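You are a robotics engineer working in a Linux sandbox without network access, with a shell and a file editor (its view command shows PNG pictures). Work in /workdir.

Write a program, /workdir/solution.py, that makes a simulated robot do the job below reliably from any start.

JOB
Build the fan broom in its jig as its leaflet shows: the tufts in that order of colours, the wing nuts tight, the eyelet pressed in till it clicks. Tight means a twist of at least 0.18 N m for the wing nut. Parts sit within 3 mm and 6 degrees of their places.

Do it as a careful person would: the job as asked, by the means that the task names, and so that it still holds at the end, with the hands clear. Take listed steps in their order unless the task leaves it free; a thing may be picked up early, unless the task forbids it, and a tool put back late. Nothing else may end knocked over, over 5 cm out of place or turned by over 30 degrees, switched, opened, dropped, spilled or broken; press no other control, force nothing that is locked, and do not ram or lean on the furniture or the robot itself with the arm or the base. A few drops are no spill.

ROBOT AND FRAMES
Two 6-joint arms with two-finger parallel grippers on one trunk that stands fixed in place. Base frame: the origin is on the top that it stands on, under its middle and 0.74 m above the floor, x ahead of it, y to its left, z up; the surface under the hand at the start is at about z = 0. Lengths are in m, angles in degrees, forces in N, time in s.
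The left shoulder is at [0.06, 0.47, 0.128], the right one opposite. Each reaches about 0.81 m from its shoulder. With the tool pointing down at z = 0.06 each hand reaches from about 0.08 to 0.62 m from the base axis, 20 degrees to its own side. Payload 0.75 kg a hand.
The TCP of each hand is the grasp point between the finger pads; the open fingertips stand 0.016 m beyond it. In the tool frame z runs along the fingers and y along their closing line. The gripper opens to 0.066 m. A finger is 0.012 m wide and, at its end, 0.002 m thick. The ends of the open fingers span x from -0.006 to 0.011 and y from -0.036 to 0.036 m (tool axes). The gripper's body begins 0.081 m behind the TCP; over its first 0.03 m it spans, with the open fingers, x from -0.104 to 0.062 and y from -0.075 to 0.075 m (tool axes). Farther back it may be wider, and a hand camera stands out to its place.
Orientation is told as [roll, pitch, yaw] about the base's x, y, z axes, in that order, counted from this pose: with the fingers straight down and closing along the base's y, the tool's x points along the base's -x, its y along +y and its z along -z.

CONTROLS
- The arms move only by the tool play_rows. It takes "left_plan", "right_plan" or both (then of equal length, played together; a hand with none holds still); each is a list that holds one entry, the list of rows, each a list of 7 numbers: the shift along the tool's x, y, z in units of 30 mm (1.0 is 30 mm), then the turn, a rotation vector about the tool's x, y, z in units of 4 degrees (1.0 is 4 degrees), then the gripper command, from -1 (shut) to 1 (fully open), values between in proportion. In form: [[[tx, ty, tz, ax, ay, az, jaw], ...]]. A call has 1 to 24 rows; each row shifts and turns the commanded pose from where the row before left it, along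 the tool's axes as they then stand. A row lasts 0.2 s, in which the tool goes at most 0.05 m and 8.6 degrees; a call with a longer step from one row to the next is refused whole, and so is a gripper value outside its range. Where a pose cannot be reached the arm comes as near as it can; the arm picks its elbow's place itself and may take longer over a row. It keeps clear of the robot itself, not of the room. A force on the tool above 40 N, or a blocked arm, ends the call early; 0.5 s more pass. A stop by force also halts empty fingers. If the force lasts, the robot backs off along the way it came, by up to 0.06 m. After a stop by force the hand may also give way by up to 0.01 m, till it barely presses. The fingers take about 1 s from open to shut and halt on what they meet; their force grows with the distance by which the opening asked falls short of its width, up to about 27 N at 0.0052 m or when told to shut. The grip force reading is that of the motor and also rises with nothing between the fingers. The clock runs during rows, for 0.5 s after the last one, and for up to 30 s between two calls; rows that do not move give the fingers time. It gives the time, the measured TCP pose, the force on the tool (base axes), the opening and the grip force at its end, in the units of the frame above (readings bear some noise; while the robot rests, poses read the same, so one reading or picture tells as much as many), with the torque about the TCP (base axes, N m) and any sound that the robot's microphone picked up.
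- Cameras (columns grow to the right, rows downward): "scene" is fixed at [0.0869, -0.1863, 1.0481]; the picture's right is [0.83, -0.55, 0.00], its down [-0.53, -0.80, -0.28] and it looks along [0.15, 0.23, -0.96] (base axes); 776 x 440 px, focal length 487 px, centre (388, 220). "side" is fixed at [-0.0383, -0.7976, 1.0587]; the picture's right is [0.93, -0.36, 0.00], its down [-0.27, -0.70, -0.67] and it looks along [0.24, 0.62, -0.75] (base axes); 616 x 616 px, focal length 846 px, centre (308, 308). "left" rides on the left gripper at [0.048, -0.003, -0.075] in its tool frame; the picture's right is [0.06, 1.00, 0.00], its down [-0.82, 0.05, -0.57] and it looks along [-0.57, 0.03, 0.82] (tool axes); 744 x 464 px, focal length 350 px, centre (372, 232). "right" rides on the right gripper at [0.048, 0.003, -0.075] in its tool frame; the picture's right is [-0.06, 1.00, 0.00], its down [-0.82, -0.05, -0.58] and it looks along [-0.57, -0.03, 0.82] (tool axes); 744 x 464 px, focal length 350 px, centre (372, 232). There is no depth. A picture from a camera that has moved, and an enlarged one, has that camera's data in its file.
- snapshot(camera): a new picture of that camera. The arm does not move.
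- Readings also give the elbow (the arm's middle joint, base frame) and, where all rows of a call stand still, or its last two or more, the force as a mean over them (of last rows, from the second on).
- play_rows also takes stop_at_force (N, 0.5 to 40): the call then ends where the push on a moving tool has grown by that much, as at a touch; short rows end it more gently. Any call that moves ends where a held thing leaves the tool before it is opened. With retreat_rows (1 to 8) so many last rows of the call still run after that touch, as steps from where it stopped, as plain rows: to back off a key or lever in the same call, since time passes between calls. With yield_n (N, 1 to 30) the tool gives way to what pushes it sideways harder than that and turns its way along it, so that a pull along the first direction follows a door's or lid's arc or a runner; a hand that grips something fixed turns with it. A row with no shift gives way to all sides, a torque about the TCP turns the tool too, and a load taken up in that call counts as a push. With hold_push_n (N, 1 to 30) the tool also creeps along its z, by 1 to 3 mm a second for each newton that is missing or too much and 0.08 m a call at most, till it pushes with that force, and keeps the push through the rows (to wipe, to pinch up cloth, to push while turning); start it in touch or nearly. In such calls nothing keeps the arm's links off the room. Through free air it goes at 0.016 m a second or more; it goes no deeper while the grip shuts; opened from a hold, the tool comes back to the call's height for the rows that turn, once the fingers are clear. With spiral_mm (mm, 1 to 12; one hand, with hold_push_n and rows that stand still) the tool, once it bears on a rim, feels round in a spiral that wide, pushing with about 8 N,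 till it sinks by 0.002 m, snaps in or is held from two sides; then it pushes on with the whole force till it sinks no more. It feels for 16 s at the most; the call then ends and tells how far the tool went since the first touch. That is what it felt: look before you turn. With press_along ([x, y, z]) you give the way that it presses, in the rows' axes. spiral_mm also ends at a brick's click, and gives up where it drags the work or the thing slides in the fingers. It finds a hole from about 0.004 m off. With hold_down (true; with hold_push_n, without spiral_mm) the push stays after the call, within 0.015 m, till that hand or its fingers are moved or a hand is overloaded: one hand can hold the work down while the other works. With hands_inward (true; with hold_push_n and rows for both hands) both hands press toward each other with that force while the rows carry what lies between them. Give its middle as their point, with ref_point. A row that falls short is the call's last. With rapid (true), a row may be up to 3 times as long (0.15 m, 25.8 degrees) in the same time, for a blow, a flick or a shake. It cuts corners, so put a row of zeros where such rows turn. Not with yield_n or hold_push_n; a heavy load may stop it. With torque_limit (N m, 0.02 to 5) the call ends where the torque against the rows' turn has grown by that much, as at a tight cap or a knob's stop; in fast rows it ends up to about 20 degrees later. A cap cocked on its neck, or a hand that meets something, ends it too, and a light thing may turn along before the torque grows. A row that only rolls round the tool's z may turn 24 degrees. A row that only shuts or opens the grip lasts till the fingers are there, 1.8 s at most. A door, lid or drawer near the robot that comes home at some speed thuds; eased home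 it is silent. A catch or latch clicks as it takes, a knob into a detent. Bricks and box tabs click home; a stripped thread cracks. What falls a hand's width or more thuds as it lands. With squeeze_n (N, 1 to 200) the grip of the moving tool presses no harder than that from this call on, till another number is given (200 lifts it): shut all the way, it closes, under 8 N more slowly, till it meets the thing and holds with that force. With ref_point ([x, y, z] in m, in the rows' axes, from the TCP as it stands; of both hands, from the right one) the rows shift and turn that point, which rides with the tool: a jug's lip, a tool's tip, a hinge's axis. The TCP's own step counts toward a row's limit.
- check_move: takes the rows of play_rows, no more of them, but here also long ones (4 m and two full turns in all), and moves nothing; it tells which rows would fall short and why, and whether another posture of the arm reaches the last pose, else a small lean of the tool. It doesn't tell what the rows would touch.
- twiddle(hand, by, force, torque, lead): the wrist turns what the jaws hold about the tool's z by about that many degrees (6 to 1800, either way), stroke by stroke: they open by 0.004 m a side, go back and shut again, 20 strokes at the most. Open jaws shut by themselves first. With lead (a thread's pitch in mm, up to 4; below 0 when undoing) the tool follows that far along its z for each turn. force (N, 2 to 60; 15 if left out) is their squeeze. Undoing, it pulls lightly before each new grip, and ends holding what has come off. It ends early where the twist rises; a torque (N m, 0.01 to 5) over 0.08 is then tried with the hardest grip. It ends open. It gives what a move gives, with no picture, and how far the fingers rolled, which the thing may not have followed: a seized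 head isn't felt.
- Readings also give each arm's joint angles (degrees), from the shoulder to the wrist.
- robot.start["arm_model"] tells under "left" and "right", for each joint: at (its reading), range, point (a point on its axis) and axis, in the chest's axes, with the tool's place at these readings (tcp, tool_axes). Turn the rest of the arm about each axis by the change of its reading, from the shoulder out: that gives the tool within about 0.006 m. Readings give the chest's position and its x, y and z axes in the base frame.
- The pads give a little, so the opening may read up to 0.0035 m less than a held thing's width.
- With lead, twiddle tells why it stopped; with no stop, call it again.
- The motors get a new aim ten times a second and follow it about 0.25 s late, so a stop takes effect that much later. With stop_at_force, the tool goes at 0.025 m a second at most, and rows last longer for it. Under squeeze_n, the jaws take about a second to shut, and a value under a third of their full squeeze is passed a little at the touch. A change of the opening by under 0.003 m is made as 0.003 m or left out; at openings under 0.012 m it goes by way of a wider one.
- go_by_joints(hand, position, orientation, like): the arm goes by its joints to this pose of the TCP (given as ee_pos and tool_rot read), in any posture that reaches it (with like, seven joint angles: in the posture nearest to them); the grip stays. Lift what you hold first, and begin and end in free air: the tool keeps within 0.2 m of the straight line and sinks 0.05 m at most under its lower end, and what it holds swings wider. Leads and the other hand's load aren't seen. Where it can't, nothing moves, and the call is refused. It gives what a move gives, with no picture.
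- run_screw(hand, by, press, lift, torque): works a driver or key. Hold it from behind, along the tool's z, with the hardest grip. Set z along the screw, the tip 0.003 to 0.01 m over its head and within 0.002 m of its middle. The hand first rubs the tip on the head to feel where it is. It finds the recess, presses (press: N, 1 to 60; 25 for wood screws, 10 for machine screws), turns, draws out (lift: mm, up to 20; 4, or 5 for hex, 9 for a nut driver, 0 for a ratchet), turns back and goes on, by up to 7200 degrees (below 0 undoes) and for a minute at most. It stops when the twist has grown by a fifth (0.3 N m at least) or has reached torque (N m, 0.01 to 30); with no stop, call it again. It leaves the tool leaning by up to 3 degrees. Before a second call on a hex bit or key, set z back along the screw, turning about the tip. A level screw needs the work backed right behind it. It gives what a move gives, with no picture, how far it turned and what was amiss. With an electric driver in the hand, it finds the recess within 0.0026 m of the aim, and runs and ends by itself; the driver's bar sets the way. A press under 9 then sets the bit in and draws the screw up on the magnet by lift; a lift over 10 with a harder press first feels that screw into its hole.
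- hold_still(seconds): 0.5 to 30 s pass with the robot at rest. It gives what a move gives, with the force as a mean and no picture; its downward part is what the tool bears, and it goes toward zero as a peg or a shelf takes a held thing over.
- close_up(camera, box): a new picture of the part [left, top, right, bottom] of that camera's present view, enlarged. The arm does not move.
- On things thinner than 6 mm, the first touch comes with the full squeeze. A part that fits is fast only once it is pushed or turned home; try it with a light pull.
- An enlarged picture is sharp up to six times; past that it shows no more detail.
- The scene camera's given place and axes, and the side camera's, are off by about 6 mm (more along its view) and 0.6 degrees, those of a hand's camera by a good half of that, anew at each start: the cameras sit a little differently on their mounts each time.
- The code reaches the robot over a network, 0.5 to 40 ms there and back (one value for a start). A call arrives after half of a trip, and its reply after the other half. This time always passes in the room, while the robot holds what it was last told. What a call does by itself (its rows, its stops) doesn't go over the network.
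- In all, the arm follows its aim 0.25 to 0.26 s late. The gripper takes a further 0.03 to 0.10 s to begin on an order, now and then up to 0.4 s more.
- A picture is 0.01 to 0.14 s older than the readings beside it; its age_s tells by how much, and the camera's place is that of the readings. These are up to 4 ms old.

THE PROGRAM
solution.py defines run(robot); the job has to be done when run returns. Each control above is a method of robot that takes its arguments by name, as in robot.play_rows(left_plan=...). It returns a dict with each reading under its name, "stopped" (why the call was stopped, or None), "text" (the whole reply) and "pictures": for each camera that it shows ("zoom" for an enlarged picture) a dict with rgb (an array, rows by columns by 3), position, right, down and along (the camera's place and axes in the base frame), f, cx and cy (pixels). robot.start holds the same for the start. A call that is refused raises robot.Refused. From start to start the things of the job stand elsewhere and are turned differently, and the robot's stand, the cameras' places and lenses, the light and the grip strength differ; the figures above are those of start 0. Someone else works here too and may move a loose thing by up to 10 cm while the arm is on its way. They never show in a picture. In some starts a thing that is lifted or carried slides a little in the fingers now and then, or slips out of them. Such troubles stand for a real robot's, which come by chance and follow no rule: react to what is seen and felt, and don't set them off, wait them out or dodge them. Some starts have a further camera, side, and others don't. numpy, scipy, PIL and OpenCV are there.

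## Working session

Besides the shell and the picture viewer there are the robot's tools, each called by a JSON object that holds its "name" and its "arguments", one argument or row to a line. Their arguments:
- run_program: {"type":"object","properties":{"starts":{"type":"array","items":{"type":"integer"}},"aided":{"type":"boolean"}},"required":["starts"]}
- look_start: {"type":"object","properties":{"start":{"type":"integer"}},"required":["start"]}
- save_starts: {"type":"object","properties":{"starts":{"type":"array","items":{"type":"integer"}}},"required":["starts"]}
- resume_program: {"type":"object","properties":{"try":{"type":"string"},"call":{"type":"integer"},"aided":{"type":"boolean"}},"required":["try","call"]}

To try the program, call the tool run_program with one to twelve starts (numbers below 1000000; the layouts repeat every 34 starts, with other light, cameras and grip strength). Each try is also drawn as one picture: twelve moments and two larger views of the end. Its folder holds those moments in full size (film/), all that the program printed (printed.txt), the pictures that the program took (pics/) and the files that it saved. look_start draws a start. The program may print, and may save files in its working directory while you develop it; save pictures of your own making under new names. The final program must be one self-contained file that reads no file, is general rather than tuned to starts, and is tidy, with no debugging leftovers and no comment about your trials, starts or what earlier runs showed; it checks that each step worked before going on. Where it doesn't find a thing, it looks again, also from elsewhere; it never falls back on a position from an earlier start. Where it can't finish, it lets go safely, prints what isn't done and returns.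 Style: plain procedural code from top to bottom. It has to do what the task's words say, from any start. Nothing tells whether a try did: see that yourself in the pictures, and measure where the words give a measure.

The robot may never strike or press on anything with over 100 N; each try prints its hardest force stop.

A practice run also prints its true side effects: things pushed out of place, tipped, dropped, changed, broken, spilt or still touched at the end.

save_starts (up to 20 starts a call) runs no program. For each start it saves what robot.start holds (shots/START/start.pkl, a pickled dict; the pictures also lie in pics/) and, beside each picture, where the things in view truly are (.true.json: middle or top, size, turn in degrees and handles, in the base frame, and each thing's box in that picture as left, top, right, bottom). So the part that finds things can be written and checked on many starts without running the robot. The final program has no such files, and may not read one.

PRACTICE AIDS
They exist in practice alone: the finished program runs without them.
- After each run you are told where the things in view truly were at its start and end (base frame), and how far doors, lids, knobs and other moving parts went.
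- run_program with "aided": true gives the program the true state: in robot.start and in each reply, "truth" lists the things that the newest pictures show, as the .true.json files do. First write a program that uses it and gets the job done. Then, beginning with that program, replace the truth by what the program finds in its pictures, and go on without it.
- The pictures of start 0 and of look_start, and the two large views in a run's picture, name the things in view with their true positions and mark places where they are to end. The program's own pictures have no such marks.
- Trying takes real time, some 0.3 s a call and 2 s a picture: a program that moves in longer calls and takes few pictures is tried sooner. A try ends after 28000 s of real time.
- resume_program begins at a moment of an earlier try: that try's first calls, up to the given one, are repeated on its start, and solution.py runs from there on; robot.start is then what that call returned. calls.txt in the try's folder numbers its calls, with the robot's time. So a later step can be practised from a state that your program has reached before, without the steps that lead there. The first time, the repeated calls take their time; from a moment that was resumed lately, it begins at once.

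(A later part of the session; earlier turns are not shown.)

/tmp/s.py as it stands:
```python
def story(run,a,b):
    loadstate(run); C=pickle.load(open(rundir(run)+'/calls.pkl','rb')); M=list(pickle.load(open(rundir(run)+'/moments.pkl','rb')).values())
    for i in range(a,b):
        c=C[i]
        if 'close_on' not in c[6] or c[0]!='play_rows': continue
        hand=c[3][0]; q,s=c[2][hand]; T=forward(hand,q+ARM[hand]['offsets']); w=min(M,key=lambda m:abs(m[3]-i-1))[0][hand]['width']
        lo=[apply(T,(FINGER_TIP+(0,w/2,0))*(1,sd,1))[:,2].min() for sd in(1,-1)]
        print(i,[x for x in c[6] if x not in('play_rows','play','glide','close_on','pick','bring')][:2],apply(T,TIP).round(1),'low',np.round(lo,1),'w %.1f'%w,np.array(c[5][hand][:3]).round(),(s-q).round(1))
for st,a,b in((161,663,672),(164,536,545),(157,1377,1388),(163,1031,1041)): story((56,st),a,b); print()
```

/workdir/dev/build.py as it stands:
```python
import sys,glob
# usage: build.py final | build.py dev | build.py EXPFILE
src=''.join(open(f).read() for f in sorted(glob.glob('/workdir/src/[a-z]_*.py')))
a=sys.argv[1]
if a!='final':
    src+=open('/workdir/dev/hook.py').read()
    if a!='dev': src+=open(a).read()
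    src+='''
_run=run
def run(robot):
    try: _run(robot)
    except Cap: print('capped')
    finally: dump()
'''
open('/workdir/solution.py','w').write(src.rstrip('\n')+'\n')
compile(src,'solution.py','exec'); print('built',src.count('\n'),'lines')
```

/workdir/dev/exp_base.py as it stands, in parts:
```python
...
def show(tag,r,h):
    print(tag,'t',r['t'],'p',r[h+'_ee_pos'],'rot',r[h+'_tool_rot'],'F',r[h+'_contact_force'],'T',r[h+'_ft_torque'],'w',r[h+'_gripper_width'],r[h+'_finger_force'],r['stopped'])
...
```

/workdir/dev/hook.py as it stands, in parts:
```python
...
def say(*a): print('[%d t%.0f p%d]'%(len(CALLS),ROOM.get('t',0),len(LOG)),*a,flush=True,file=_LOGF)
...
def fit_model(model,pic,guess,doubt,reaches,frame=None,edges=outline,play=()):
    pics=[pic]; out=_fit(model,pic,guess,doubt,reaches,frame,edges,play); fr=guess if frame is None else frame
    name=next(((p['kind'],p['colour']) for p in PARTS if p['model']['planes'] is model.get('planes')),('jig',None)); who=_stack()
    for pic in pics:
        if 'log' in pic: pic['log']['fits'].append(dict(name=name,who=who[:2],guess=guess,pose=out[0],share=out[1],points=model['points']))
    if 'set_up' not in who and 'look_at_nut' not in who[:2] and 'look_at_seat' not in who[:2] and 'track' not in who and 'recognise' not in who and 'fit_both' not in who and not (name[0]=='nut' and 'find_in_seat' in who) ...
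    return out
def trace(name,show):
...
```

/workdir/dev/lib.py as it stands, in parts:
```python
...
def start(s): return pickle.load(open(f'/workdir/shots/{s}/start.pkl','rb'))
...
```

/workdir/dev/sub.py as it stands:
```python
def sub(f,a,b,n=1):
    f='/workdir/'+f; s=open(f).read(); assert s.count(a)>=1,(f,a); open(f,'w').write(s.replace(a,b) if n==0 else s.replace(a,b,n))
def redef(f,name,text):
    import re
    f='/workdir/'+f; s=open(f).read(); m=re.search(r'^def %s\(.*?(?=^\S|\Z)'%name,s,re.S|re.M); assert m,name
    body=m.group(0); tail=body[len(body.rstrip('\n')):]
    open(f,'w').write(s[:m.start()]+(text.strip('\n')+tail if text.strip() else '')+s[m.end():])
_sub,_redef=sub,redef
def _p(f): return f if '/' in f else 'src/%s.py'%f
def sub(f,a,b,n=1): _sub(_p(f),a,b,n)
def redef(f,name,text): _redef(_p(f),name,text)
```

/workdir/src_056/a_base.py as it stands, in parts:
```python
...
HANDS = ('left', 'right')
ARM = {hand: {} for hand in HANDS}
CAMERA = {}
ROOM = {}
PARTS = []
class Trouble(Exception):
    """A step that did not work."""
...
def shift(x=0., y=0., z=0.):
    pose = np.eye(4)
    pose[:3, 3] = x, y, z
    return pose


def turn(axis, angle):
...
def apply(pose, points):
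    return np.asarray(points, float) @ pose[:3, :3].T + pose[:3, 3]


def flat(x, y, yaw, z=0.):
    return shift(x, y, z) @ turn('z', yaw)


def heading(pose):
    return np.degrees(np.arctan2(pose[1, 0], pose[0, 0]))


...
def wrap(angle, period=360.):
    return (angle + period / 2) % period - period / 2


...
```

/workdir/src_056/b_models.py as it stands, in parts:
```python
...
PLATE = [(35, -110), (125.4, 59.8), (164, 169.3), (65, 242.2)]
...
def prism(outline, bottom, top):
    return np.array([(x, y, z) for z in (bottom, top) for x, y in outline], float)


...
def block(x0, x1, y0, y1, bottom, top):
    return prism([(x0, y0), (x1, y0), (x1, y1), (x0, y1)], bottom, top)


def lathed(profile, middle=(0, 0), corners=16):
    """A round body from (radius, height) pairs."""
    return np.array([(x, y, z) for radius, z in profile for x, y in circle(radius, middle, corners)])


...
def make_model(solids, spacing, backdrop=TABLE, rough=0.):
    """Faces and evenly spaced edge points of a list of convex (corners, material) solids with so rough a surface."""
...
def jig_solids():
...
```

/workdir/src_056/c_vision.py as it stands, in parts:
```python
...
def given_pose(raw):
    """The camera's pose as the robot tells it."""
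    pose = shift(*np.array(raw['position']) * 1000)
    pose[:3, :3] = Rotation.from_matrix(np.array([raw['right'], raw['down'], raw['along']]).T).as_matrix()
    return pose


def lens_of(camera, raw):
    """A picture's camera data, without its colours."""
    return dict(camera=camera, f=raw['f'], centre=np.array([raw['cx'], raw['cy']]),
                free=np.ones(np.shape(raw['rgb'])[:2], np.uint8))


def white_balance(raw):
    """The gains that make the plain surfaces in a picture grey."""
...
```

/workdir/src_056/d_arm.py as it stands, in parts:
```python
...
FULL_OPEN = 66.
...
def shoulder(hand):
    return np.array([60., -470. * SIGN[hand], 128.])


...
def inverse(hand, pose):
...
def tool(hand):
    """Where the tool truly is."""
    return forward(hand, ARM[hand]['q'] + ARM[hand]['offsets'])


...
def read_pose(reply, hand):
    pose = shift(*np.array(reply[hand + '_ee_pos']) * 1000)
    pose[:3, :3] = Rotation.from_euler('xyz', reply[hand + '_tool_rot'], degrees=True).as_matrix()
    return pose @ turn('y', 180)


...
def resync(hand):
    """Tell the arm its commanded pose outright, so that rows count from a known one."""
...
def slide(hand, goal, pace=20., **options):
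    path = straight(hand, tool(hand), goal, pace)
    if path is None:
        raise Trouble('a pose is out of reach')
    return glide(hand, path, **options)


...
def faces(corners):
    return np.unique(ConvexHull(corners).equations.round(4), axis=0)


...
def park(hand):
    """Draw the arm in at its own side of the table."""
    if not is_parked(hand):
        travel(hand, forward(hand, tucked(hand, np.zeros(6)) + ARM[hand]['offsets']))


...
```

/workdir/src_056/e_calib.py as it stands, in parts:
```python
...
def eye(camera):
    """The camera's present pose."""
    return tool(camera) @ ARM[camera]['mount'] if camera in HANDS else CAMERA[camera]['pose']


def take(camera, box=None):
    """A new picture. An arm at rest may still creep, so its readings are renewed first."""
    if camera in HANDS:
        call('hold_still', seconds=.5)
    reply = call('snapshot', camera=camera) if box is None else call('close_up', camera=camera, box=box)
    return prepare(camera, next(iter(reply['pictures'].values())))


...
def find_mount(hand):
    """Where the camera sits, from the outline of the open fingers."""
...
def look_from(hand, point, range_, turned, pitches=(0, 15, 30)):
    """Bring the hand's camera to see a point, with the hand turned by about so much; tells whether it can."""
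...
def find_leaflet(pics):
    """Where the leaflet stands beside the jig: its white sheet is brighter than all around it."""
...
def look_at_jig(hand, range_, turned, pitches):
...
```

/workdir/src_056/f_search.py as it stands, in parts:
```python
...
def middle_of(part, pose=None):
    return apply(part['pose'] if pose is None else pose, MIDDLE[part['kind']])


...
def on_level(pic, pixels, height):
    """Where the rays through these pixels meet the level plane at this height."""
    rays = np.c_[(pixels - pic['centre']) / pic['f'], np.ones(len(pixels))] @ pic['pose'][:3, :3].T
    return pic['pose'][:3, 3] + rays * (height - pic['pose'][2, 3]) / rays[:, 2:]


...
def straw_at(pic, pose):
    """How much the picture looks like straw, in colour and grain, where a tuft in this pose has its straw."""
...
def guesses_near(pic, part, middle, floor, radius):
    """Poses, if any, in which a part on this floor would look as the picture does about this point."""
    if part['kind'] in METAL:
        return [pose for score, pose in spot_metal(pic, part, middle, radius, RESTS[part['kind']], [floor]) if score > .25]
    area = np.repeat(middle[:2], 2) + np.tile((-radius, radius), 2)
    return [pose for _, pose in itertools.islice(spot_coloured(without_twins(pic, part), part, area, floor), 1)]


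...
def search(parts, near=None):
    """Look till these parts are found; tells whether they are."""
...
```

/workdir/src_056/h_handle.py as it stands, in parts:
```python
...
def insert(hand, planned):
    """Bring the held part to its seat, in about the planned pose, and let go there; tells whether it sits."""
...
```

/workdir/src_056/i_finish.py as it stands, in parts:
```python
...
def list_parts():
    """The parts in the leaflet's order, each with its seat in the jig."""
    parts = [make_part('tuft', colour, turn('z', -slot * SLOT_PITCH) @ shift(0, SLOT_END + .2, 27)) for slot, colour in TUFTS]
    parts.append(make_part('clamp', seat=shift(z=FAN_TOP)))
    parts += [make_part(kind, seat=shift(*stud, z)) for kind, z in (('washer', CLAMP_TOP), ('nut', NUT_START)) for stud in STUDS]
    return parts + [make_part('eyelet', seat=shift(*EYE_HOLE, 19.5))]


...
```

```bash
cd /workdir; cat > /tmp/e90.py <<'EOF'
import sys; sys.path.insert(0,'/workdir/dev')
from sub import sub, redef
redef('d_arm','lay_out_room','''
def lay_out_room():
    """The fixed things known so far as convex solids: the tall ones, and what lies low on the table."""
    mast = [lathed([(50, 0), (50, 45)]), lathed([(34, 0), (34, 95)]),
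            np.vstack([lathed([(20, 90)]), lathed([(30, 700)], (-100, 0))])]
    bases = [lathed([(r, 0), (r, z)], shoulder(hand)[:2], 8) for hand in HANDS for r, z in ((108, 15), (70, 150))]
    ROOM['body'] = [faces(solid) for solid in mast + [lathed([(132, 0), (96, 175)], shoulder(hand)[:2]) for hand in HANDS]]
    ROOM['tall'], ROOM['low'] = [faces(solid) for solid in mast + bases], [faces(block(-900, 1500, -1500, 1500, -100, 25))]
    if 'jig' in ROOM:
        stand = [(x, y, z) for y in (-212, 212) for x, z in ((-2, 0), (-2, 8), (150, 270), (195, 0))]
        stand, back_wall = (np.vstack([apply(place, corners) for place in ROOM['leaflet']])
                            for corners in (stand, block(200, 400, -1000, 1000, -10, 900)))
        side_wall, other_work = block(-900, 900, 718, 1000, -10, 900), block(-170, 250, -900, -560, 0, 110)
        ROOM['tall'] += [faces(apply(ROOM['jig'], solid)) for solid in (side_wall, back_wall, stand, other_work)]
        ROOM['low'] += [faces(apply(ROOM['jig'], solid)) for solid in (prism(PLATE, 0, 42), block(-108, 108, 45, 130, 0, 66))]
        ROOM['fittings'] = [faces(apply(ROOM['jig'], corners)) for corners, _ in jig_solids()]
''')
sub('e_calib','''    """Where the leaflet stands beside the jig: its white sheet is brighter than all around it."""''',
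'''    """Where the leaflet may stand beside the jig: where its sheet is brighter than all around it, or else anywhere there."""''')
sub('e_calib','''    return poses[score.argmax()] if score.max() > 4 else None''','''    return poses[[score.argmax()]] if score.max() > 4 else poses[::7]''')
sub('e_calib','''def find_jig(pic):''','''def high_views():
    """Pictures by the hands from high over the table ahead, for what the fixed cameras do not show."""
    for hand, aside in itertools.product(HANDS, (0, 200, -200)):
        if look_from(hand, np.array([400., aside, 0]), 400, 0, (5, -5, -15)):
            yield take(hand)


def find_jig(pic):''')
redef('e_calib','set_up','''
def get_ready(robot):
    """Take in the first readings, draw the arms in, and learn how the hands' cameras sit."""
    ROOM.update({'robot': robot, 'views': [], 'heard': '', 'mistakes': [], 'misses': [], 'failed searches': 0,
                 'model': make_model(jig_solids(), 3), 'play': np.zeros(6),
                 'fixed': [camera for camera in robot.start['pictures'] if camera not in HANDS]})
    lay_out_room()
    for hand in HANDS:
        pose = read_pose(robot.start, hand)
        mount = inv(pose) @ given_pose(robot.start['pictures'][hand])
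        ARM[hand].update({'q': inverse(hand, pose), 'sent': pose, 'offsets': np.zeros(6), 'mount': mount,
                          'joints': robot.start[hand + '_joint angles'], 'jaw': FULL_OPEN, 'width': FULL_OPEN,
                          'load': np.zeros((0, 4)), 'part': None})
    for camera, raw in robot.start['pictures'].items():
        CAMERA[camera] = dict(lens_of(camera, raw), gains=white_balance(raw), pose=given_pose(raw))
    for hand in HANDS:
        resync(hand)
        park(hand)
        for angle in (0, 40, -40, 80):
            if angle:
                slide(hand, tool(hand) @ turn('z', angle))
            if find_mount(hand):
                break
        else:
            raise Trouble(f'the {hand} fingers were not recognised')


def set_up():
    """Find the jig and the leaflet, and learn how far the arms and the fixed cameras are off."""
    pics = {camera: take(camera) for camera in ROOM['fixed']}
    seen = {camera: find_jig(pic) for camera, pic in pics.items()}
    seen = {camera: pose for camera, pose in seen.items() if pose is not None}
    jig = next((pose for pose in itertools.chain(seen.values(), map(find_jig, high_views())) if pose is not None), None)
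    if jig is None:
        raise Trouble('the jig was not found')
    ROOM['jig'] = flat(*jig[:2, 3], heading(jig))
    ROOM['fit'] = ROOM['first fit'] = np.r_[jig[:2, 3], heading(jig), np.zeros(12)]
    ROOM['leaflet'] = find_leaflet(dict(pics[camera], pose=ROOM['jig'] @ inv(pose) @ eye(camera)) for camera, pose in seen.items())
    lay_out_room()
    for hand in HANDS:
        for view in ((300, 0, (5, -5, -15)), (200, 80, (0, 15, 30)), (200, -80, (0, 15, 30)), (190, 0, (15, 0, -10))):
            look_at_jig(hand, *view)
        if sum(view[0] == hand for view in ROOM['views']) < 2:
            raise Trouble(f'the {hand} camera did not find the jig')
        park(hand)
    for camera, pose in seen.items():
        CAMERA[camera]['pose'] = ROOM['jig'] @ inv(pose) @ eye(camera)
    if len(ROOM['leaflet']) > 1:
        ROOM['leaflet'] = find_leaflet(high_views())
        lay_out_room()
''')
sub('i_finish','''        set_up(robot)
''','''        get_ready(robot)
        set_up()
''')
sub('i_finish','''    PARTS[:] = list_parts()
''','''    ROOM.clear()
    PARTS[:] = list_parts()
''')
sub('f_search','''            at, ahead = ((on_level(pic, p, middle[2]) - middle) @ (1, 1j, 0) / cell for p in (pixels, pixels + normals[:, ::-1] * (1, -1)))''',
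'''            at, ahead = ((on_level(pic, p, middle[2]) - middle) @ (1, 1j, 0) / cell
                         for p in (pixels, pixels + normals[:, ::-1] * (1, -1)))''')
sub('f_search','''    return flipped if part['kind'] == 'tuft' and sum(straw_at(pic, flipped) - straw_at(pic, pose) for pic in pics) > margin else pose''',
'''    turned = part['kind'] == 'tuft' and sum(straw_at(pic, flipped) - straw_at(pic, pose) for pic in pics) > margin
    return flipped if turned else pose''')
sub('f_search','''    guesses = [shift(*middle_of(part, spot)) @ turn('z', wrap(heading(spot) - heading(guess), 180 if part['kind'] == 'tuft' else 360))
               @ shift(*-middle) @ guess for spot in guesses_near(pic, part, middle, floor, 20)]''',
'''    period = 180 if part['kind'] == 'tuft' else 360
    guesses = [shift(*middle_of(part, spot)) @ turn('z', wrap(heading(spot) - heading(guess), period)) @ shift(*-middle) @ guess
               for spot in guesses_near(pic, part, middle, floor, 20)]''')
sub('f_search','''    """Bring a hand's camera over these cells, view by view, from other sides than in a search that failed; gives that hand each time."""''',
'''    """Bring a hand's camera over these cells, view by view, and from new sides after a failed search; gives that hand."""''')
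EOF
python3 /tmp/e90.py; grep -n "set_up" -r exp dev/*.py | cut -c1-150 | head -30; sed -i "s/if 'set_up' not in who and/if 'set_up' not in who and 'get_ready' not in who and/" dev/hook.py
cat > exp/blind.py <<'EOF'
# the fixed cameras do not show the jig / leaflet
_fj=find_jig
def find_jig(pic): 
    out=None if pic['camera'] not in HANDS else _fj(pic)
    say('find_jig',pic['camera'],None if out is None else (out[:3,3].round(),round(heading(out)))); return out
trace('find_leaflet',lambda o,pics:(len(o),o[0][:2,3],heading(o[0])))
def build():
    say('jig',ROOM['jig'][:2,3],len(ROOM['views'])); search(PARTS); return 'test'
EOF
python3 dev/build.py exp/blind.py
```

```text
exp/s1.py:2:    set_up(robot)
exp/n2.py:65:    set_up(robot); say(START,ROOM['fit']); parts_from_truth(); ROOM['tag']='work'; checkpoint('setup')
exp/data.py:7:    set_up(robot); say(ROOM['fit'],untwist(ROOM['leaflet']),len(ROOM['views']))
exp/m1.py:31:    set_up(robot); say(START,ROOM['fit']); parts_from_truth(); ROOM['tag']='work'
dev/hook.py:56:    if 'set_up' not in who and 'look_at_nut' not in who[:2] and 'look_at_seat' not in who[:2] and 'track' not in who and 'recognise' no
built 2467 lines
```

{"name": "run_program", "arguments": {
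  "starts": [29,4]
}}

```text
start 29: the program ran to its end; ended at 160 s after 111 calls; force stops 0; side effects: none; picture: runs/057_start29/film.png
truly, at the start (base frame, m): green bound tuft middle [0.331, 0.424, 0.007], turned -90.0 degrees; red bound tuft middle [0.511, 0.531, 0.007], turned -76.0 degrees; yellow bound tuft middle [0.045, 0.22, 0.007], turned 113.0 degrees; blue bound tuft middle [0.502, 0.34, 0.007], turned -80.0 degrees; yellow bound tuft middle [0.614, 0.435, 0.007], turned -80.0 degrees; red bound tuft middle [0.186, 0.356, 0.007], turned -97.0 degrees; green bound tuft middle [0.418, 0.392, 0.007], turned -97.0 degrees; clamp bar middle [0.439, -0.373, 0.005], turned 5.0 degrees; washer middle [0.51, -0.055, 0.013], turned -90.0 degrees; washer middle [0.508, -0.114, 0.013], turned -94.0 degrees; washer middle [0.51, -0.165, 0.013], turned -90.0 degrees; wing nut middle [0.211, 0.207, 0.007], turned -143.0 degrees; wing nut middle [0.285, -0.148, 0.007], turned -4.0 degrees; wing nut middle [0.076, -0.065, 0.007], turned -86.0 degrees; hanging eyelet middle [0.139, -0.052, 0.011], turned 153.0 degrees; broom stock middle [0.385, 0.025, 0.033], turned -90.0 degrees
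truly, at the end (base frame, m): green bound tuft middle [0.331, 0.424, 0.007], turned -90.0 degrees; red bound tuft middle [0.511, 0.531, 0.007], turned -76.0 degrees; yellow bound tuft middle [0.045, 0.22, 0.007], turned 113.0 degrees; blue bound tuft middle [0.502, 0.34, 0.007], turned -80.0 degrees; yellow bound tuft middle [0.614, 0.435, 0.007], turned -80.0 degrees; red bound tuft middle [0.186, 0.356, 0.007], turned -97.0 degrees; green bound tuft middle [0.418, 0.392, 0.007], turned -97.0 degrees; clamp bar middle [0.439, -0.373, 0.005], turned 5.0 degrees; washer middle [0.51, -0.055, 0.013], turned -90.0 degrees; washer middle [0.508, -0.114, 0.013], turned -94.0 degrees; washer middle [0.51, -0.165, 0.013], turned -90.0 degrees; wing nut middle [0.211, 0.207, 0.007], turned -143.0 degrees; wing nut middle [0.285, -0.148, 0.007], turned -4.0 degrees; wing nut middle [0.076, -0.065, 0.007], turned -86.0 degrees; hanging eyelet middle [0.139, -0.052, 0.011], turned 153.0 degrees; top flange middle [0.375, -0.59, 0.009], turned -90.0 degrees
Not done: blue tuft, yellow tuft, yellow tuft, red tuft, red tuft, green tuft, green tuft, clamp, washer, washer, washer, nut, nut, nut, eyelet; test.

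start 4: the program ran to its end; ended at 157 s after 98 calls; force stops 0; side effects: none; picture: runs/057_start4/film.png
truly, at the start (base frame, m): green bound tuft middle [0.313, 0.348, 0.007], turned -97.0 degrees; red bound tuft middle [0.454, 0.183, 0.007], turned -8.0 degrees; yellow bound tuft middle [0.147, 0.327, 0.007], turned -150.0 degrees; blue bound tuft middle [0.483, 0.357, 0.007], turned -100.0 degrees; yellow bound tuft middle [0.584, 0.402, 0.007], turned -96.0 degrees; red bound tuft middle [0.222, 0.214, 0.007], turned -6.0 degrees; green bound tuft middle [0.387, 0.363, 0.007], turned -89.0 degrees; clamp bar middle [0.262, -0.319, 0.005], turned -92.0 degrees; washer middle [0.51, -0.155, 0.013], turned -90.0 degrees; washer middle [0.512, -0.221, 0.013], turned -91.0 degrees; washer middle [0.51, -0.265, 0.013], turned -90.0 degrees; wing nut middle [0.095, 0.052, 0.007], turned -45.0 degrees; wing nut middle [0.135, -0.056, 0.007], turned -169.0 degrees; wing nut middle [0.244, -0.199, 0.007], turned -124.0 degrees; hanging eyelet middle [0.139, -0.216, 0.011], turned 15.0 degrees; broom stock middle [0.385, -0.075, 0.033], turned -90.0 degrees
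truly, at the end (base frame, m): green bound tuft middle [0.313, 0.348, 0.007], turned -97.0 degrees; red bound tuft middle [0.454, 0.183, 0.007], turned -8.0 degrees; yellow bound tuft middle [0.147, 0.327, 0.007], turned -150.0 degrees; blue bound tuft middle [0.483, 0.357, 0.007], turned -100.0 degrees; yellow bound tuft middle [0.584, 0.402, 0.007], turned -96.0 degrees; red bound tuft middle [0.222, 0.214, 0.007], turned -6.0 degrees; green bound tuft middle [0.387, 0.363, 0.007], turned -89.0 degrees; clamp bar middle [0.262, -0.319, 0.005], turned -92.0 degrees; washer middle [0.51, -0.155, 0.013], turned -90.0 degrees; washer middle [0.512, -0.221, 0.013], turned -91.0 degrees; washer middle [0.51, -0.265, 0.013], turned -90.0 degrees; wing nut middle [0.095, 0.052, 0.007], turned -45.0 degrees; wing nut middle [0.135, -0.056, 0.007], turned -169.0 degrees; wing nut middle [0.244, -0.199, 0.007], turned -124.0 degrees; hanging eyelet middle [0.139, -0.216, 0.011], turned 15.0 degrees; top flange middle [0.375, -0.69, 0.009], turned -90.0 degrees
Not done: blue tuft, yellow tuft, yellow tuft, red tuft, red tuft, green tuft, green tuft, clamp, washer, washer, washer, nut, nut, nut, eyelet; test.
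```

```bash
cd /workdir; for s in 29 4; do grep -vE "recognise|  fit" runs/057_start$s/log.txt | cut -c1-260; done; python3 -c "
print(sorted(s%34 for s in (102,103,105,108,110,113,116,119,121,123,129,131)))"
```

```text
[12 t11 p4] find_jig scene None
[12 t11 p4] find_jig side None
[16 t16 p5] find_jig left (array([379.,  23.,  -4.]), 3)
[16 t16 p5] find_leaflet 1775 [150. -80.] -8.0
[20 t20 p6] find_jig left (array([383.,  21.,  -1.]), 3)
[38 t46 p10] find_jig right (array([396.,  25.,   7.]), 4)
[79 t106 p19] find_leaflet 1 [174.  94.] 2.0 cpu 3.7
[79 t106 p19] jig [386.21   7.54] 8
[82 t110 p20] KEYS ['stopped', 'text', '4.00 times; it has an f, cx and cy of its own', 'pictures']
[96 t110 p34] scan scene missing ['tuft', 'tuft', 'tuft', 'tuft', 'tuft'] cpu 21.9
[97 t110 p35] scan side missing ['tuft', 'tuft', 'tuft'] cpu 5.2
[101 t141 p36] scan left missing ['tuft', 'tuft']
[105 t148 p37] scan left missing ['tuft']
[109 t156 p38] scan left missing []
[109 t156 p38] search True [('tuft', ([507, 297, 7], 10, 0)), ('tuft', ([29, 272, 7], -160, 0)), ('tuft', ([629, 372, 7], 10, 0)), ('tuft', ([177, 312, 7], -10, 0)), ('tuft', ([532, 472, 7], 15, 0)), ('tuft', ([327, 377, 7], 5, 0)), ('tuft', ([407, 347, 7], -5
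[111 t160 p38] real 170 s, in calls 130 s
[12 t11 p4] find_jig scene None
[12 t11 p4] find_jig side None
[16 t16 p5] find_jig left (array([398., -86.,  -5.]), -2)
[16 t16 p5] find_leaflet 1775 [150. -80.] -8.0
[20 t20 p6] find_jig left (array([395., -87.,  -6.]), -2)
[39 t52 p10] find_jig right (array([392., -86.,   1.]), -1)
[79 t106 p19] find_leaflet 1 [186.  70.] 0.0 cpu 3.8
[79 t106 p19] jig [383.95 -91.56] 8
[82 t109 p20] KEYS ['stopped', 'text', '4.00 times; it has an f, cx and cy of its own', 'pictures']
[97 t109 p35] scan scene missing ['tuft'] cpu 48.0
[98 t109 p36] scan side missing [] cpu 2.8
[98 t109 p36] search True [('tuft', ([464, 302, 7], -10, 0)), ('tuft', ([572, 350, 7], -5, 0)), ('tuft', ([102, 297, 7], -60, 0)), ('tuft', ([264, 205, 7], 85, 0)), ('tuft', ([499, 172, 7], 80, 0)), ('tuft', ([379, 307, 7], 5, 0)), ('tuft', ([297, 295, 7], -5,
[98 t109 p36] real 180 s, in calls 120 s
[0, 1, 3, 6, 8, 11, 14, 17, 19, 21, 27, 29]
```

```bash
cd /workdir; cp -r src src_058; python3 dev/build.py dev
```

```text
built 2459 lines
```

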